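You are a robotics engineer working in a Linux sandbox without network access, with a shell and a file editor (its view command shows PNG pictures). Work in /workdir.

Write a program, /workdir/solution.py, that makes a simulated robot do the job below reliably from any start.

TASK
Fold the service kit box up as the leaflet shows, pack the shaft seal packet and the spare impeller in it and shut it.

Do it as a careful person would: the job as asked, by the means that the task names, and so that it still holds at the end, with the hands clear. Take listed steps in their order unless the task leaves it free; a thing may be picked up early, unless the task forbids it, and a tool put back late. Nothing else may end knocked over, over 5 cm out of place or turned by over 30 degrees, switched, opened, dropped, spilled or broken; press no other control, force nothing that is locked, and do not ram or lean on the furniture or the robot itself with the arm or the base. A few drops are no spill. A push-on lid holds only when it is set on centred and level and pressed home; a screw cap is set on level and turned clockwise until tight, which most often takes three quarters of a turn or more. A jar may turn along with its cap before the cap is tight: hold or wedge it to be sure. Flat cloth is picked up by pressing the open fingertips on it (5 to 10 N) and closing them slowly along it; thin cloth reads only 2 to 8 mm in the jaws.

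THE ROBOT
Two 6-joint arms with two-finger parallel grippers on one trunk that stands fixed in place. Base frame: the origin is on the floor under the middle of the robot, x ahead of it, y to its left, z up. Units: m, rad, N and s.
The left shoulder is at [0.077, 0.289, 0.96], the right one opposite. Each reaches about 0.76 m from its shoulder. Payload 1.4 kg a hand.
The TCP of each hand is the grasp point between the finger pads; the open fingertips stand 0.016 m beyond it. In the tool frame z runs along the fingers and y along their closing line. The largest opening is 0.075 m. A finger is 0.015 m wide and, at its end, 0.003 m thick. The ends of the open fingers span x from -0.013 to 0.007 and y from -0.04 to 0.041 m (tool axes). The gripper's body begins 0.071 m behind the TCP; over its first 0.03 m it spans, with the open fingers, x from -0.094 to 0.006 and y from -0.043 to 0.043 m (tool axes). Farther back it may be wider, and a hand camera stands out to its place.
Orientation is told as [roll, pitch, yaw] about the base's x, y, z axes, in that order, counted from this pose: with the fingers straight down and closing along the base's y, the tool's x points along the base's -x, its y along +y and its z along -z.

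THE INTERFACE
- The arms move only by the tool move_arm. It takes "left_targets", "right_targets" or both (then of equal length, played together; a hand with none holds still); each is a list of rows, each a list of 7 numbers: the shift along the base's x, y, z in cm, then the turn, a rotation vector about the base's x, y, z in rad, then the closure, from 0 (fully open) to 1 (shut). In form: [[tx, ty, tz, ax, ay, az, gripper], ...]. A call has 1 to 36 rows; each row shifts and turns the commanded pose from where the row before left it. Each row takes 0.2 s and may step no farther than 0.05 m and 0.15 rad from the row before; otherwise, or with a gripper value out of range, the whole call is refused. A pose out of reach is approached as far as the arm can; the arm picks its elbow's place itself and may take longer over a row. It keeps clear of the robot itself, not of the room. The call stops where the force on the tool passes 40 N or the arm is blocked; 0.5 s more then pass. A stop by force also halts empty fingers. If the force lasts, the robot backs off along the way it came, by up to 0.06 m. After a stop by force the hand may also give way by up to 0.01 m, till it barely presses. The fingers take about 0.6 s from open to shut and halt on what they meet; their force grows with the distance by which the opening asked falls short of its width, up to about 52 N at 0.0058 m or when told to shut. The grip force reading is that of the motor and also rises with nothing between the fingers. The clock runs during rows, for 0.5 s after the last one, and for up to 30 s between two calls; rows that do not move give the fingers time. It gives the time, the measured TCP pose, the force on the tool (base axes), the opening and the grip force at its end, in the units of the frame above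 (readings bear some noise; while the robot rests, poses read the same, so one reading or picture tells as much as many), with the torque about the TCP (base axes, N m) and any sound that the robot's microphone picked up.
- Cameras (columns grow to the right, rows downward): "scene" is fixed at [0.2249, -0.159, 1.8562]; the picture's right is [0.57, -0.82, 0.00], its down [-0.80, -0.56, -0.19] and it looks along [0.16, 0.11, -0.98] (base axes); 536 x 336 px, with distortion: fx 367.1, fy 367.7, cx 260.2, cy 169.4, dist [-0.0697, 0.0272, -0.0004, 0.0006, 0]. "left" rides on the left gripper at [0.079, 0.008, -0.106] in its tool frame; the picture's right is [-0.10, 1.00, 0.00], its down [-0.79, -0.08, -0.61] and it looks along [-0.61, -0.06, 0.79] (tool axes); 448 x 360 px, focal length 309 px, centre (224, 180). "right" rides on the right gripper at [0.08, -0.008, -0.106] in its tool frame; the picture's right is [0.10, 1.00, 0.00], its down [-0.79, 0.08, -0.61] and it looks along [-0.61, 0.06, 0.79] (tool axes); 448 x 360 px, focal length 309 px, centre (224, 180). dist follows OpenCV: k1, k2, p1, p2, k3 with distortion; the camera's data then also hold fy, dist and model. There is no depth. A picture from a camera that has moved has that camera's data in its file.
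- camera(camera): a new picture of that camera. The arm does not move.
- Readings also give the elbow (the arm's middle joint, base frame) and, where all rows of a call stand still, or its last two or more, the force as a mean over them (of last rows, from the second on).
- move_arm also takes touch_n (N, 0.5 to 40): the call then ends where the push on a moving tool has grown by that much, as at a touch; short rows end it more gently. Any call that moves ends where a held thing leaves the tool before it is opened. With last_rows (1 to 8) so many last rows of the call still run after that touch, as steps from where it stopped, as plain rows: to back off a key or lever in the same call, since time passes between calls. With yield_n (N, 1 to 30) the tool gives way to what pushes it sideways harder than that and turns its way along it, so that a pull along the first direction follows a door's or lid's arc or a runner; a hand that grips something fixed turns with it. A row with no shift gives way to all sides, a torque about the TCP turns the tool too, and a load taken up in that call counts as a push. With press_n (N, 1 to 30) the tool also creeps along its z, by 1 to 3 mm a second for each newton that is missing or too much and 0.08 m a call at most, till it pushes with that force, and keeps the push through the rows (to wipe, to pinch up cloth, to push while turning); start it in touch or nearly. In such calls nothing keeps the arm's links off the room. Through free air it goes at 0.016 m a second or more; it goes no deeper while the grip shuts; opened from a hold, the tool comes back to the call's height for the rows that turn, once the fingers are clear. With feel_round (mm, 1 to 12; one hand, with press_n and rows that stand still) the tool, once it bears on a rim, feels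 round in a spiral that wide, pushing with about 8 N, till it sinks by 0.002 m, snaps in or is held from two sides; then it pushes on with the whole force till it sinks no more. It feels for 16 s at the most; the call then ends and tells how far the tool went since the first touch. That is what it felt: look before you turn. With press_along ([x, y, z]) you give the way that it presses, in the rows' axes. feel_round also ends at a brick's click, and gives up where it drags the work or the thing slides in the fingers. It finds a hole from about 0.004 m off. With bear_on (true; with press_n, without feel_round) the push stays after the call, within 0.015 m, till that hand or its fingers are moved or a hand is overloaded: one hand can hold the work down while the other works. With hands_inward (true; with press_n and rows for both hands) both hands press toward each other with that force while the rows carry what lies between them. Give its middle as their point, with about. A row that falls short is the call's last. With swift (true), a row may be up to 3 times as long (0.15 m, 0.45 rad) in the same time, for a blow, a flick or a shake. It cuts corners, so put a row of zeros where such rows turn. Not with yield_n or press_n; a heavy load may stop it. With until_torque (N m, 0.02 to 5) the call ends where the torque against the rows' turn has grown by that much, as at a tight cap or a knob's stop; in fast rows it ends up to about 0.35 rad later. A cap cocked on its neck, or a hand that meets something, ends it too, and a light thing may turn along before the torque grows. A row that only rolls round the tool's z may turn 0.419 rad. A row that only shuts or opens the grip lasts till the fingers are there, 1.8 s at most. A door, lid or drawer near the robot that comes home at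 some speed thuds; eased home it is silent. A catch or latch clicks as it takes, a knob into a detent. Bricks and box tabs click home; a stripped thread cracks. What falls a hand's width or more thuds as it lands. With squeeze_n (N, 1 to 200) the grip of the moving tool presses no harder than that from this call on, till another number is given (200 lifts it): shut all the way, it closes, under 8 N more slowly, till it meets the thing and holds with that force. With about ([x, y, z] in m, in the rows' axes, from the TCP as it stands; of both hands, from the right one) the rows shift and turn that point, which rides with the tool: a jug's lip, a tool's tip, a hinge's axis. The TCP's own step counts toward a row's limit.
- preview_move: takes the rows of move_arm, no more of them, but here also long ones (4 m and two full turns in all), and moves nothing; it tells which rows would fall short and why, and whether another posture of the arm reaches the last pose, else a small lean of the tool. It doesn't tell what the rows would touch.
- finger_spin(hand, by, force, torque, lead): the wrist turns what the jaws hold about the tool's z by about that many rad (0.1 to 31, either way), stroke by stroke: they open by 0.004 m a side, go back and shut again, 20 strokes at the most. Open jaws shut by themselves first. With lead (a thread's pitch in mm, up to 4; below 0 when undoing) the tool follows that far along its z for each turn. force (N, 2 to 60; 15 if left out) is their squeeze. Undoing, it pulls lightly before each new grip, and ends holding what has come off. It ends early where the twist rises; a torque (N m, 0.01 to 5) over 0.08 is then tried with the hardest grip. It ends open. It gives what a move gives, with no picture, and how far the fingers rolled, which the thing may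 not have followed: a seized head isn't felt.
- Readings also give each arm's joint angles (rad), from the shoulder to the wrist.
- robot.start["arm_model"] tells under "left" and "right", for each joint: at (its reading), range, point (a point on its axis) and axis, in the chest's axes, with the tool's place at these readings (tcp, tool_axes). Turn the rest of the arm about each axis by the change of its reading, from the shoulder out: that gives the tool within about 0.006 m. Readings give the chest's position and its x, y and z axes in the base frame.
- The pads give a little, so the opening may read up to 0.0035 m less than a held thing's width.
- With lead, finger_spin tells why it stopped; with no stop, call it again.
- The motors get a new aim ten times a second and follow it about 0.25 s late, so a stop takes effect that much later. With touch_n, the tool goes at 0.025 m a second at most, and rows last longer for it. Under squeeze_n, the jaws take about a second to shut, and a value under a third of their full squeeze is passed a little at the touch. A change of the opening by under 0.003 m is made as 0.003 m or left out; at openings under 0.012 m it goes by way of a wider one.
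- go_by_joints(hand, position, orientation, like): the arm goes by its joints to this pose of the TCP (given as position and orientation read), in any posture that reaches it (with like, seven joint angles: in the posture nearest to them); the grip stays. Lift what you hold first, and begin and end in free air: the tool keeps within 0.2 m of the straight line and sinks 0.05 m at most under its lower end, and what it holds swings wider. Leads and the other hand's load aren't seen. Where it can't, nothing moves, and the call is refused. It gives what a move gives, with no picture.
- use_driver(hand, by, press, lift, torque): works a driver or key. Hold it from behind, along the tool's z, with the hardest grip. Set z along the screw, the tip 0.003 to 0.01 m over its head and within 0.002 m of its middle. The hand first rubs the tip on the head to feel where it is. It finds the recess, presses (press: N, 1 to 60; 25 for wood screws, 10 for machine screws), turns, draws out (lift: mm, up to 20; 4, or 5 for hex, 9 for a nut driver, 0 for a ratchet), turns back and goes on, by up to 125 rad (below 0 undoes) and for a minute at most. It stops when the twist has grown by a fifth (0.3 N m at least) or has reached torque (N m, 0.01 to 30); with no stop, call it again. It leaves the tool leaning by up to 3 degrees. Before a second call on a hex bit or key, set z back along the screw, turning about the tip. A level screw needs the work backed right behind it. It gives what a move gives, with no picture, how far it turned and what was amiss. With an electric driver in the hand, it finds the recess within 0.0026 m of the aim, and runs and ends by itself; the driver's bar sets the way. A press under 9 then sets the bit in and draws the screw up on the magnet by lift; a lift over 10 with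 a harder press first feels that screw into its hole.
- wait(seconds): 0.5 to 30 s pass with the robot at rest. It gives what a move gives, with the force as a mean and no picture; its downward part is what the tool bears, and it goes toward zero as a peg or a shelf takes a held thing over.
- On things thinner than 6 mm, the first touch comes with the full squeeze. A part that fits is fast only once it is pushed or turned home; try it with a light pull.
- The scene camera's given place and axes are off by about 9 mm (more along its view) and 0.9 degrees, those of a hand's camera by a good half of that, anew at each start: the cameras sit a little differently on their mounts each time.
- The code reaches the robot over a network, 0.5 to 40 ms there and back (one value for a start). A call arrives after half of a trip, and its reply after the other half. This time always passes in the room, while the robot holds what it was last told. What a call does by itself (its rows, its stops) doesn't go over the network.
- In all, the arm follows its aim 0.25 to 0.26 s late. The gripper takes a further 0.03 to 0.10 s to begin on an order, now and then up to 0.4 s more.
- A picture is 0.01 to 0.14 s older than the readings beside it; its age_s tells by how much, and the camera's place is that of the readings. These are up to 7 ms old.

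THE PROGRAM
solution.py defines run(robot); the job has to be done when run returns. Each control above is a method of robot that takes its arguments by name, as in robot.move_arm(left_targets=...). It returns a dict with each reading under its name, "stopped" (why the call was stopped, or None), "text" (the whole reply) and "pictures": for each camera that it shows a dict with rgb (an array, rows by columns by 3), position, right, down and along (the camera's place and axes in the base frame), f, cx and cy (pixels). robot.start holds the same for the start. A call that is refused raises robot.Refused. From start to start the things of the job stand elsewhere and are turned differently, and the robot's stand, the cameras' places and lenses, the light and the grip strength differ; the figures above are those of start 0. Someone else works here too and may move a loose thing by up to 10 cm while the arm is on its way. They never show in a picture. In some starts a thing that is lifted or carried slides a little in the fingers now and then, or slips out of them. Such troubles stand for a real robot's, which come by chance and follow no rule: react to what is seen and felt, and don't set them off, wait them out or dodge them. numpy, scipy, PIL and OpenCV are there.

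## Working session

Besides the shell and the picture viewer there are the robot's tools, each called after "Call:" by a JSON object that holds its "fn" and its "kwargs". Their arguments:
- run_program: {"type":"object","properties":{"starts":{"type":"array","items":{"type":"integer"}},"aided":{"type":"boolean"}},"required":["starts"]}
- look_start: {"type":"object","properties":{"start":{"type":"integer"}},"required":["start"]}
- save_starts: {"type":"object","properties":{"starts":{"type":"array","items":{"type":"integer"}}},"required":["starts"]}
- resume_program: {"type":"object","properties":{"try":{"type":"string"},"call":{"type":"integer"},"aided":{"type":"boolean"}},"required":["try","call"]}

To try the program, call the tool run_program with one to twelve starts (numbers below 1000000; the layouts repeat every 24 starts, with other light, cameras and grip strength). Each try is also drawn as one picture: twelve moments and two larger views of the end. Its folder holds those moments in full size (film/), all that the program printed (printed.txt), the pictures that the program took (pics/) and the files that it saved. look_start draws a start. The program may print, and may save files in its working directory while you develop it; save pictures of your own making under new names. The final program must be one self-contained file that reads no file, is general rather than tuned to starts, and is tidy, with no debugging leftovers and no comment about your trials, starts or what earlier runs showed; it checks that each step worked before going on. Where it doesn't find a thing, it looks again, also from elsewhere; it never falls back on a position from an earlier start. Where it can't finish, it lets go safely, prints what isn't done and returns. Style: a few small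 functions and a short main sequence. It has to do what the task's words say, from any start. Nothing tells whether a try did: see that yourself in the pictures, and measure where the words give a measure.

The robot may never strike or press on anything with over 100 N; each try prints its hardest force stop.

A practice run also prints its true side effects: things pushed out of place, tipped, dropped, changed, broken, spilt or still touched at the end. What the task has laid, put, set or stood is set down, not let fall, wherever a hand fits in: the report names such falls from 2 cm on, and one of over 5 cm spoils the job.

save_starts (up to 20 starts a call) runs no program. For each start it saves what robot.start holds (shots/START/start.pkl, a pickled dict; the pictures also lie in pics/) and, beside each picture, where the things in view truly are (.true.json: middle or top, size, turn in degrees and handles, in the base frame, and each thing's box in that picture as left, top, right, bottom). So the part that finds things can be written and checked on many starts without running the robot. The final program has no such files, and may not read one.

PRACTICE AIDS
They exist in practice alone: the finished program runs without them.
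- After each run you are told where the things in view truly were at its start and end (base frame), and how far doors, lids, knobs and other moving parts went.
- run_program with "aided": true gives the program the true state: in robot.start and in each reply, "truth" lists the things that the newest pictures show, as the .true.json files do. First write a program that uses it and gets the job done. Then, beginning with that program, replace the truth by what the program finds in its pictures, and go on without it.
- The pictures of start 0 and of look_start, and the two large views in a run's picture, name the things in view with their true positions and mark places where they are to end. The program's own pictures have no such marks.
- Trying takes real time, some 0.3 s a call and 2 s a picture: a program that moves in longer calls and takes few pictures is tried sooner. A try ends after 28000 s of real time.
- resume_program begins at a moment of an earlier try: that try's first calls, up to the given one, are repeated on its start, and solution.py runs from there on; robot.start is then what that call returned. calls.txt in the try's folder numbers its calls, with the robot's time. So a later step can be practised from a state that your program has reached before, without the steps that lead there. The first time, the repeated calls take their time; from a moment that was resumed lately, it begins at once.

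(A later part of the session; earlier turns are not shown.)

```bash
cd /workdir; ls; wc -l dev/p*.py solution.py; cat solution.py
```

```text
dev
pics
runs
shots
solution.py
start0
   516 dev/p1.py
   150 dev/p1b.py
   235 dev/p2.py
   655 dev/p3.py
   485 dev/p3_071.py
   531 dev/p3_073.py
   237 dev/p3_old.py
   309 dev/p3_pinch.py
   236 dev/p3_pump.py
   280 dev/p3_two.py
   218 dev/p4.py
   179 dev/p5.py
   228 dev/p6.py
    73 dev/plan.py
    19 solution.py
  4351 total
import sys; sys.path.insert(0,'/workdir/dev')
from p6 import *
from devkit import *
def dbg(g,tag,h=''):
    if tag.startswith(SNAP): g.picture(h)
    if not tag.startswith(QUIET): show(g,tag,h[:1])
QUIET=("bear","swept")
SNAP=("none",)
Rig.debug=dbg
def trueitem(g,n):
    t=g.robot.T[{'packet':'shaft seal packet','impeller':'spare impeller'}[n]]; return np.array(t['centre'])*1000,t['yaw'],t['tilt']
def surv(g):
    survey(g); print('items',[(g.items[n][0]-trueitem(g,n)[0])[:2] for n in SIZES],'shift',g.scene_shift)
TAGS='room sm sp em ep front roll bp bm flap wm wp back pk pi shut'.split()
def mk(tag,step):
    def f(g): attempt(g,*step[1:])
    f.__name__=tag; globals()[tag+'_']=f; return f
ALL=[surv]+[mk(t,s) for t,s in zip(TAGS,STEPS)]
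def run(robot): staged(robot,Rig,ALL)
```

```bash
cd /workdir; cat dev/p1.py
```

```text
"""Fold the service kit box, pack the seal packet and the impeller in it, and shut it.

Lengths are in mm, angles in degrees (joint angles in rad), forces in N. The box frame has its origin on the
table under the middle of the base, X toward a side wall, Y toward the lid and Z up.
"""
import cv2
import numpy as np
from scipy.ndimage import gaussian_filter, map_coordinates
from scipy.spatial.transform import Rotation

DEG = np.pi / 180
X, Y, Z = np.eye(3)
HANDS = ("left", "right")
TABLE = 740.0


class Stuck(Exception):
    """A step cannot be completed."""


# ---------------------------------------------------------------- geometry

def vec(*v):
    return np.array(v, float)


def unit(v):
    return v / np.linalg.norm(v, axis=-1, keepdims=True)


def expm(v):
    return Rotation.from_rotvec(v).as_matrix()


def logm(R):
    return Rotation.from_matrix(R).as_rotvec()


def turn(axis, degrees):
    return expm(axis * degrees * DEG)


def heading(degrees):
    return vec(np.cos(degrees * DEG), np.sin(degrees * DEG), 0)


def bearing(direction):
    return np.arctan2(direction[1], direction[0]) / DEG


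def upright(camera_side):
    """Tool axes with the fingers straight down and the camera toward the given heading."""
    x = heading(camera_side)
    return np.stack([x, np.cross(-Z, x), -Z], 1)


class View:
    """A pinhole camera with its picture."""

    def __init__(self, picture, position=None, axes=None):
        self.rgb = picture["rgb"].astype(np.float32)
        self.position = 1000 * np.array(picture["position"]) if position is None else position
        self.axes = np.stack([picture[k] for k in ("right", "down", "along")], 1) if axes is None else axes
        self.focal = vec(picture["f"], picture.get("fy", picture["f"]))
        self.centre = vec(picture["cx"], picture["cy"])
        self.dist = picture.get("dist")

    def project(self, points):
        local = (points - self.position) @ self.axes
        xy = local[..., :2] / np.maximum(local[..., 2:], 1)
        if self.dist is not None:
            k1, k2, p1, p2, k3 = self.dist[:5]
            x, y = xy[..., 0], xy[..., 1]
            r2 = np.minimum(x * x + y * y, 2)
            radial = 1 + r2 * (k1 + r2 * (k2 + r2 * k3))
            xy = np.stack([x * radial + 2 * p1 * x * y + p2 * (r2 + 2 * x * x),
                           y * radial + 2 * p2 * x * y + p1 * (r2 + 2 * y * y)], -1)
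        return xy * self.focal + self.centre


def tones(view):
    """Warmth (red over blue), lightness and yellowness (green over both) of every pixel, as logarithms."""
    red, green, blue = np.moveaxis(np.log(gaussian_filter(view.rgb, (0.7, 0.7, 0)) + 4), -1, 0)
    return red - blue, (red + green + blue) / 3, green - (red + blue) / 2


def peak(before, middle, after):
    """Where a parabola through three values has its top, counted from the middle one."""
    return np.clip(0.5 * (before - after) / np.minimum(before - 2 * middle + after, -1e-6), -1, 1)


def sample(image, uv, outside=0.0):
    return map_coordinates(image, [uv[..., 1], uv[..., 0]], order=1, cval=outside)


# ---------------------------------------------------------------- the blank

CARD = 3.0
SIDE, EAR, END, LID, FLAP, WING = 86.5, 73.2, 76.6, 129.7, 272.0, 82.0


def blank_panels():
    """name: (parent, point on the crease, folding axis, outline), all as the blank lies flat."""
    def both(half):
        return half + [(-x, y) for x, y in half[::-1]]

    panels = {
        "base": (None, (0, 0), X, both([(SIDE, -END), (SIDE, END)])),
        "front": ("base", (0, -END), -X, both([(88, -129.6), (88, -END)])),
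        "top": ("front", (0, -129.6), -X, both([(86, -136.5), (86, -129.6)])),
        "inner": ("top", (0, -136.5), -X, both([(81.2, -185.8), (84.4, -136.5)])),
        "back": ("base", (0, END), X, both([(88, END), (88, LID)])),
        "lid": ("back", (0, LID), X, both([(WING, LID), (WING, FLAP)])),
        "flap": ("lid", (0, FLAP), X, both([(74, FLAP), (62, 316.7)])),
    }
    for m, tag in ((1, "+"), (-1, "-")):
        panels["side" + tag] = ("base", (m * SIDE, 0), -m * Y,
                                [(m * x, y) for x, y in ((SIDE, -EAR), (140, -EAR), (140, EAR), (SIDE, EAR))])
        for n, end in ((-1, "front"), (1, "back")):
            outline = ((90, EAR), (138, EAR), (138, 112), (128, 132), (90, 132))
            panels[f"{end} ear{tag}"] = ("side" + tag, (0, n * EAR), n * X, [(m * x, n * y) for x, y in outline])
        outline = ((WING, 135.5), (92, 137.5), (103, 146), (116, 163.5), (127.5, 184), (127.5, 247), (WING, 265.5))
        panels["wing" + tag] = ("lid", (m * WING, 0), -m * Y, [(m * x, y) for x, y in outline])
    return panels


PANELS = blank_panels()
NAMES = list(PANELS)


def blank_edges(spacing=4.0):
    """Points along the outlines, less the inner wall's tabs, with the outline's direction and the panel."""
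    rows = []
    for i, (name, (_, _, _, outline)) in enumerate(PANELS.items()):
        for a, b in zip(np.array(outline), np.roll(outline, -1, 0)):
            for u in np.arange(3, np.linalg.norm(b - a) - 2, spacing):
                x, y = a + u * unit(b - a)
                if not (y < -185 and 27 < abs(x) < 68):
                    rows.append([x, y, CARD / 2, *unit(b - a), 0, i])
    rows = np.array(rows)
    return rows[:, :3], rows[:, 3:6], rows[:, 6].astype(int)


EDGE_POINT, EDGE_ALONG, EDGE_PANEL = blank_edges()
PRISMS = [np.array([(x, y, z) for x, y in outline for z in (0, CARD)]) for *_, outline in PANELS.values()]
MOVES = np.eye(len(NAMES), dtype=bool)
for _i, (_parent, *_) in enumerate(PANELS.values()):
    if _parent:
        MOVES[_i] |= MOVES[NAMES.index(_parent)]


def fold_up(origin, yaw, angles):
    """Rotation and shift of every panel, and point and axis of its crease, for the given crease angles."""
    rotations, shifts, points, axes = [], [], [], []
    for (parent, point, axis, _), angle in zip(PANELS.values(), angles):
        i = NAMES.index(parent) if parent else None
        R, t = (rotations[i], shifts[i]) if parent else (turn(Z, yaw), origin)
        point = vec(*point, CARD / 2)
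        points.append(R @ point + t)
        axes.append(R @ axis)
        rotations.append(R @ turn(axis, angle if parent else 0))
        shifts.append(points[-1] - rotations[-1] @ point)
    return tuple(map(np.array, (rotations, shifts, points, axes)))


def box_outline(origin, yaw, angles):
    """Points along the edges of every panel."""
    rotations, shifts = fold_up(origin, yaw, angles)[:2]
    return np.einsum("nij,nj->ni", rotations[EDGE_PANEL], EDGE_POINT) + shifts[EDGE_PANEL]


def box_hulls(origin, yaw, angles):
    """The corners of every panel."""
    return [prism @ R.T + t for R, t, prism in zip(*fold_up(origin, yaw, angles)[:2], PRISMS)]


# ---------------------------------------------------------------- the arms

LINKS = np.array([[0, 0, 0], [20, 0, 0], [0, 0, 264], [-60, 0, 245], [0, 0, 74], [0, 0, 0]], float)
JOINT_AXES = np.array([Z, Y, Y, Y, X, Z])
WRIST_TO_TCP = vec(44, 0, 166.3)
JOINT_LOW = vec(-2.58, -1.53, 0.3, -1.536, -1.53, -2.059)
JOINT_HIGH = vec(2.58, 2.05, 3.05, 1.536, 1.53, 2.059)
STIFFNESS = 1000 * vec(80, 80, 80, 10, 10, 10)
FRICTION = vec(0.003, 0.013, 0.009, 0.007, 0.0085, 0.007)
DROOP = vec(0, 0.003, -0.007, 0.003, 0, 0)
TIP = vec(0, 0, 16)
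OPEN = 75.0


def chain(shoulder, joints):
    """TCP, tool axes, and the axis and a point of every joint, for any number of postures."""
    turns = expm((JOINT_AXES * joints[..., None]).reshape(-1, 3)).reshape(*joints.shape, 3, 3)
    R, p, axes, points = np.broadcast_to(np.eye(3), turns[..., 0, :, :].shape), shoulder, [], []
    for k in range(6):
        p = p + R @ LINKS[k]
        axes.append(R @ JOINT_AXES[k])
        points.append(p)
        R = R @ turns[..., k, :, :]
    return p + R @ WRIST_TO_TCP, R, np.stack(axes, -2), np.stack(points, -2)


def solve(shoulder, tcp, R):
    """Joint angles for any number of poses, and the margin (rad) that each keeps to the arm's limits."""
    wrist = tcp - R @ WRIST_TO_TCP - shoulder
    swing = np.arctan2(wrist[..., 1], wrist[..., 0])
    c, s = np.cos(swing)[..., None], np.sin(swing)[..., None]
    ahead, aside = c * R[..., 0, :] + s * R[..., 1, :], c * R[..., 1, :] - s * R[..., 0, :]
    pitch = np.arctan2(ahead[..., 2], R[..., 2, 2]) % (2 * np.pi)
    out = np.hypot(wrist[..., 0], wrist[..., 1]) - LINKS[1, 0] - LINKS[4, 2] * np.sin(pitch)
    up = wrist[..., 2] - LINKS[4, 2] * np.cos(pitch)
    upper, fore = LINKS[2, 2], np.linalg.norm(LINKS[3])
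    stretch = (out ** 2 + up ** 2 - upper ** 2 - fore ** 2) / (2 * upper * fore)
    bend = np.arccos(np.clip(stretch, -1, 1))
    lift = np.arctan2(out, up) - np.arctan2(fore * np.sin(bend), upper + fore * np.cos(bend))
    elbow = bend - np.arctan2(LINKS[3, 0], LINKS[3, 2])
    joints = np.stack([swing, lift, elbow, pitch - lift - elbow, -np.arcsin(np.clip(aside[..., 2], -1, 1)),
                       np.arctan2(aside[..., 0], aside[..., 1])], -1)
    margin = np.minimum(joints - JOINT_LOW, JOINT_HIGH - joints).min(-1)
    return joints, np.minimum(margin, 2 * (0.98 - stretch))


# balls that cover an open hand, from its TCP: fingers, body, camera; the last five radii are for wrist and arm
BALLS = np.array([[0, 38, 6], [0, -38, 6], [-31, 35, -51], [-31, -35, -51], [-52, 0, -82], [-40, 0, -142],
                  [88, 0, -122], [25, 0, -118]], float)
RADII = vec(10, 10, 37, 37, 55, 38, 22, 18, 44, 54, 48, 98, 48)


def other(name):
    return HANDS[name == "left"]


def balls_of(shoulder, joints, opening):
    tcp, R, axes, points = chain(shoulder, joints)
    hand = tcp[..., None, :] + (opening / OPEN * Y + X + Z) * BALLS @ R.swapaxes(-1, -2)
    root, elbow, knuckle, wrist = (points[..., k, :] for k in range(1, 5))
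    arm = [0.16 * knuckle + 0.84 * wrist - 70 * axes[..., 4, :], knuckle, 0.43 * elbow + 0.57 * knuckle,
           elbow + 0.31 * np.cross(knuckle - elbow, axes[..., 2, :]), (root + elbow) / 2]
    return np.concatenate([hand, np.stack(arm, -2)], -2)


def gravity_load(shoulder, joints):
    """The weight's torque on each joint, scaled to about one."""
    tcp, R, axes, points = chain(shoulder, joints)
    masses = ((1.0, points[1:3].mean(0), 2), (1.0, points[2:4].mean(0), 3), (0.85, points[4], 4),
              (0.7, tcp + R @ vec(-40, 0, -110), 6))
    torque = sum((np.arange(6) < n) * np.sum(np.cross(at - points, -9.81 * kg * Z) * axes, 1) for kg, at, n in masses)
    return torque / vec(1000, 6000, 3000, 1000, 1000, 1000)


class Arm:
    """One arm: its readings, its calibration, and the rows that bring a point of the hand to a goal."""

    # joint offsets, sag of four joints, camera shift and camera turn
    SPREAD = np.r_[[1.3 * DEG] * 3, [2 * DEG] * 3, [0.5 * DEG] * 4, [5.0] * 3, [0.5 * DEG] * 3]
    USUAL = np.r_[[0] * 6, vec(0.5, 0.2, 1.0, 1.0) * DEG, [0] * 6]

    def __init__(self, name, start, calibration):
        self.name, self.cal = name, calibration
        self.shoulder = 1000 * np.array(start["chest position"]) + vec(60, 300 if name == "left" else -300, 0)
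        self.read(start)
        tcp, R = chain(self.shoulder, self.joints)[:2]
        view = View(start["pictures"][name])
        self.mount = (view.position - tcp) @ R, R.T @ view.axes
        self.point, self.width = TIP, self.opening
        self.fingers = None
        self.rest()

    def read(self, reply):
        R = Rotation.from_euler("xyz", reply[self.name + "_orientation"]).as_matrix() @ upright(180)
        self.joints = solve(self.shoulder, 1000 * np.array(reply[self.name + "_position"]), R)[0]
        self.opening = 1000 * reply[self.name + "_gripper_width"]

    def rest(self):
        """Take the measured posture as the commanded one."""
        self.aim, self.sent = self.joints, self.joints
        self.sliding, self.force = np.zeros(6), np.zeros(3)

    def slack(self, joints):
        return self.cal[:6] + np.r_[0, self.cal[6:10], 0] * gravity_load(self.shoulder, joints)

    def pose(self, joints=None):
        """Where the chosen point of the hand truly is, and the tool axes."""
        joints = self.joints if joints is None else joints
        tcp, R = chain(self.shoulder, joints + self.slack(joints))[:2]
        return tcp + R @ self.point, R

    def camera(self):
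        """Place and axes of the hand camera, and how both change with the calibration."""
        tcp, R, axes, points = chain(self.shoulder, self.joints + self.slack(self.joints))
        position = tcp + R @ (self.mount[0] + self.cal[10:13])
        twists = np.c_[np.cross(axes, position - points), axes]
        sag = (twists * gravity_load(self.shoulder, self.joints)[:, None])[1:5]
        change = np.r_[twists, sag, np.kron(np.eye(2), R.T)]
        return position, R @ expm(self.cal[13:16]) @ self.mount[1], change.T

    def push(self):
        """The force that the hand exerts, from how far the joints are held back."""
        tcp, R, axes, points = chain(self.shoulder, self.joints)
        lever = np.cross(axes, tcp + R @ self.point - points) / (STIFFNESS * FRICTION)[:, None]
        lag = (self.sent - self.joints - DROOP) / FRICTION - 0.7 * self.sliding
        return np.linalg.lstsq(lever, lag, rcond=None)[0]

    def row(self, p, R, force, width):
        """Rows toward a true pose, led by what friction and the wanted force will hold the joints back."""
        joints, margin = solve(self.shoulder, p - R @ self.point, R)
        if margin < -0.25:
            raise Stuck(f"a pose is out of the {self.name} arm's reach")
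        _, _, axes, points = chain(self.shoulder, joints)
        aim = joints - self.slack(joints)
        self.sliding = np.clip(self.sliding + (aim - self.aim) / 0.004, -1, 1)
        lead = np.cross(axes, p - points) @ force / STIFFNESS + FRICTION * self.sliding + DROOP
        sent = np.clip(aim + lead, JOINT_LOW + 0.01, JOINT_HIGH - 0.01)
        (p0, R0), (p1, R1) = chain(self.shoulder, self.sent)[:2], chain(self.shoulder, sent)[:2]
        self.aim, self.sent, self.force, self.width = aim, sent, force, width
        step = np.r_[(p1 - p0) / 10, logm(R1 @ R0.T)]
        count = int(max(np.linalg.norm(step[:3]) / 4.9, np.linalg.norm(step[3:]) / 0.148)) + 1
        return [[*map(float, step / count), float(np.clip(1 - width / OPEN, 0, 1))]] * count


def finger_hull(side, opening):
    """Corners of one finger in the tool frame."""
    corners = [(6, 0, 16), (-6, 0, 16), (6, 3, 16), (-6, 3, 16), (7, 0, -65), (7, 32, -42), (7, 32, -65),
               (-70, 0, -42), (-70, 32, -42)]
    return np.array(corners, float) * [1, side, 1] + side * opening / 2 * Y


def hand_hulls(arm):
    """Convex pieces that cover the hand and the forearm, in the base frame."""
    tcp, R, _, points = chain(arm.shoulder, arm.joints + arm.slack(arm.joints))
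    cube = np.array([[x, y, z] for x in (-1, 1) for y in (-1, 1) for z in (-1, 1)], float)
    hulls = [tcp + finger_hull(side, arm.opening) @ R.T for side in (1, -1)]
    hulls.append(tcp + (vec(-44, 0, -115) + cube * [52, 58, 55]) @ R.T)
    hulls.append(tcp + (vec(50, 0, -125) + cube * [60, 25, 25]) @ R.T)
    return hulls + [np.r_[a + 40 * cube, b + 40 * cube] for a, b in zip(points[1:4], points[2:5])]


def covered(view, hulls, margin):
    """The pixels that convex pieces hide, widened by a margin."""
    mask = np.zeros(view.rgb.shape[:2], np.uint8)
    for hull in hulls:
        hull = np.concatenate([hull, (hull[:, None] + hull[None]).reshape(-1, 3) / 2])
        hull = hull[(hull - view.position) @ view.axes[:, 2] > 15]
        if len(hull):
            cv2.fillConvexPoly(mask, cv2.convexHull((16 * view.project(hull)).astype(np.int32)), 1, shift=4)
    return cv2.dilate(mask, cv2.getStructuringElement(cv2.MORPH_ELLIPSE, (2 * margin + 1,) * 2)) > 0


# ---------------------------------------------------------------- what is known of the box and the arms

class Belief:
    """A Kalman estimate of the box's place, its crease angles and both arms' calibration, fed by pictures."""

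    PLACE, ANGLES = slice(0, 4), slice(4, 4 + len(NAMES))
    CAL = {"left": slice(ANGLES.stop, ANGLES.stop + 16), "right": slice(ANGLES.stop + 16, ANGLES.stop + 32)}

    def __init__(self, start):
        self.x = np.r_[0, 0, TABLE, 0, np.zeros(len(NAMES)), Arm.USUAL, Arm.USUAL]
        self.cov = np.diag(np.r_[15, 15, 3, 3, np.full(len(NAMES), 0.05), Arm.SPREAD, Arm.SPREAD] ** 2)
        self.arms = {name: Arm(name, start, self.x[self.CAL[name]]) for name in HANDS}

    @property
    def origin(self):
        return self.x[:3].copy()

    @property
    def axes(self):
        return turn(Z, self.x[3])

    @property
    def pose(self):
        return self.x[[0, 1, 3]]

    @property
    def angles(self):
        return self.x[self.ANGLES]

    def place_box(self, place, yaw):
        """Adopt a rough place."""
        self.x[:2], self.x[3] = place[:2], yaw
        self.loosen(6, 2)

    def angle(self, name):
        return self.x[self.ANGLES][NAMES.index(name)]

    def expect(self, name, angle, spread):
        """Replace what is known of a crease."""
        i = self.ANGLES.start + NAMES.index(name)
        self.x[i], self.cov[i], self.cov[:, i] = angle, 0, 0
        self.cov[i, i] = spread ** 2

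    def loosen(self, shift, twist):
        """Allow for the box having slid."""
        self.cov[self.PLACE, self.PLACE] += np.diag(vec(shift, shift, 0, twist) ** 2)

    def folded(self):
        return fold_up(self.origin, self.x[3], self.x[self.ANGLES])

    def outline(self):
        return box_outline(self.origin, self.x[3], self.angles)

    def hand_view(self, name, picture, jitter=np.zeros(6)):
        position, axes, _ = self.arms[name].camera()
        return View(picture, position + jitter[:3], expm(jitter[3:]) @ axes)

    def motion_in(self, view, name, points):
        """How the pixels of fixed points move with the state and with the camera's own jitter."""
        pixel = np.stack([view.project(points + 0.01 * e) - view.project(points) for e in np.eye(3)], -1) / 0.01
        jitter = -np.concatenate([pixel, np.cross((points - view.position)[:, None], pixel)], -1)
        state = np.zeros((len(points), 2, len(self.x)))
        state[..., self.CAL[name]] = jitter @ self.arms[name].camera()[2]
        return pixel, np.concatenate([state, jitter], -1)

    def see_fingertips(self, name, pictures):
        """Fix the camera's mount by the tips of the open fingers, which stay dark in every picture."""
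        arm = self.arms[name]
        brightest = np.max([gaussian_filter(p["rgb"].mean(2), 0.6) for p in pictures], 0)
        tips = np.array([[5.5, side * 39.5, 16] for side in (1, -1)])

        def pixels(cal):
            return View(pictures[0], arm.mount[0] + cal[10:13], expm(cal[13:16]) @ arm.mount[1]).project(tips).ravel()

        found = []
        for u, v in pixels(np.zeros(16)).reshape(2, 2).astype(int):
            patch = brightest[v - 55:v + 75, u - 55:u + 55]
            level = (np.percentile(patch, 3) + np.percentile(patch[:15], 50)) / 2
            labels = cv2.connectedComponents((patch < level).astype(np.uint8))[1]
            finger = np.isin(labels, labels[-1][labels[-1] > 0])
            top = np.flatnonzero(finger.sum(1) >= 2)
            if not len(top) or top[0] < 3:
                return False
            rows = slice(top[0] - 1, top[0] + 3)
            column = np.nonzero(finger[rows])[1].mean()
            profile = sample(patch, np.c_[np.full(50, column), top[0] - 3 + np.arange(50) / 10])
            found += [u - 55 + column, v - 55 + top[0] - 3 + np.argmax(profile < level) / 10]
        for _ in range(1):
            H = np.zeros((4, len(self.x)))
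            H[:, self.CAL[name]] = np.stack([pixels(arm.cal + 1e-4 * e) - pixels(arm.cal) for e in np.eye(16)], 1) / 1e-4
            gain = self.cov @ H.T @ np.linalg.inv(H @ self.cov @ H.T + 0.5 ** 2 * np.eye(4))
            self.x += gain @ (found - pixels(arm.cal))
            self.cov -= gain @ H @ self.cov
        return True

    def visible_edges(self, view, hidden):
        """Points of the box's silhouette that this camera sees, with their pixels, image normals and panels."""
        R = np.tile(self.folded()[0][EDGE_PANEL], (2, 1, 1))
        along, face = np.einsum("nij,nj->ni", R, np.r_[EDGE_ALONG, -EDGE_ALONG]), R[:, :, 2]
        points = np.tile(self.outline(), (2, 1))
        outward = np.cross(along, points - view.position)
        points += CARD / 2 * np.sign(np.sum(outward * face, 1, keepdims=True)) * face
        uv = view.project(points)
        normal = unit((view.project(points + 0.1 * along) - uv)[:, ::-1] * [1, -1] + 1e-9)
        box = covered(view, box_hulls(self.origin, self.x[3], self.angles), 0).astype(np.float32)
        seen = ((points - view.position) @ view.axes[:, 2] > 40) & (sample(hidden, uv, 1) < 0.5)
        seen &= sample(box, uv + 2.2 * normal) + sample(box, uv + 8 * normal) < 0.3
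        return points[seen], uv[seen], normal[seen], np.tile(EDGE_PANEL, 2)[seen]

    def see_box(self, name, picture):
        """Fit the box's outline to a hand camera's picture. Returns the share of the outline that agrees."""
        n = len(self.x)
        drift = np.zeros(n)
        drift[self.CAL[name]][:6] = 0.04 * DEG
        prior = np.r_[self.x, np.zeros(6)]
        information = np.linalg.inv(np.pad(self.cov + np.diag(drift ** 2), (0, 6))
                                    + np.diag(np.r_[np.zeros(n), [0.6] * 3, [0.12 * DEG] * 3] ** 2))
        state, cov = prior.copy(), np.linalg.inv(information)
        view = self.hand_view(name, picture)
        own = self.arms[name]
        other = self.arms[HANDS[name == "left"]]
        hidden = covered(view, hand_hulls(own)[:3], 8) | covered(view, hand_hulls(other), 8)
        hidden = hidden.astype(np.float32)
        brown = np.minimum(tones(view)[0], 0.55)
        for shrink in (1, 0.8, 0.6, 0.4, 0.25, 0.15, 0.08, 0.04, 0.02):
            view = self.hand_view(name, picture, state[n:])
            points, uv, normal, panel = self.visible_edges(view, hidden)
            if len(points) < 10:
                break
            pixel, H = self.motion_in(view, name, points)
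            _, _, creases, axes = self.folded()
            H[..., :3] = pixel
            H[..., 3] = np.einsum("nij,nj->ni", pixel, np.cross(Z, points - self.origin)) * DEG
            swing = np.cross(axes, points[:, None] - creases) * MOVES[panel][..., None] * DEG
            H[..., self.ANGLES][..., 1:] = np.einsum("nij,nkj->nik", pixel, swing[:, 1:])
            H = np.einsum("ni,nik->nk", normal, H)
            reach = np.clip(3 * shrink * np.sqrt(np.sum(H @ cov * H, 1)), 3, 60)
            offset, strength = nearest_edge(brown, hidden, uv, normal, reach)
            found = strength > 0.1
            step = np.zeros(n + 6)
            for k in range(10):
                scale = np.maximum(0.7, reach * (1 if k < 2 else 0.2))
                weight = found / (1 + ((offset - H @ step) / scale) ** 2) ** 2 / (reach / 2) ** 2
                total = information + (H.T * weight) @ H
                step = np.linalg.solve(total, (H.T * weight) @ offset - information @ (state - prior))
            state += step
            self.x[:] = state[:n]
        else:
            agree = found & (np.abs(offset - H @ step) < 1.5)
            self.last_fit = view, uv, agree
            if agree.mean() > 0.4:
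                self.cov = np.linalg.inv(total)[:n, :n]
                return agree.mean()
        self.x[:] = prior[:n]
        return 0.0


def nearest_edge(image, hidden, uv, normal, reach):
    """Offset and size of the clearest drop in the image along each normal, near ones preferred."""
    steps = np.arange(-reach.max() - 2, reach.max() + 2.1, 0.5)
    line = uv[:, None] + normal[:, None] * steps[:, None]
    values, blocked = sample(image, line), sample(hidden, line, 1) > 0
    drop = np.where(blocked[:, :-6] | blocked[:, 6:], 0, values[:, :-6] - values[:, 6:])
    steps = steps[3:-3]
    away = np.abs(steps) / reach[:, None]
    best = np.clip(np.where(away <= 1, drop * (1 - 0.4 * away), -1).argmax(1), 1, len(steps) - 2)
    around = [drop[np.arange(len(uv)), best + k] for k in (-1, 0, 1)]
    return steps[best] + 0.5 * peak(*around), around[1]
```

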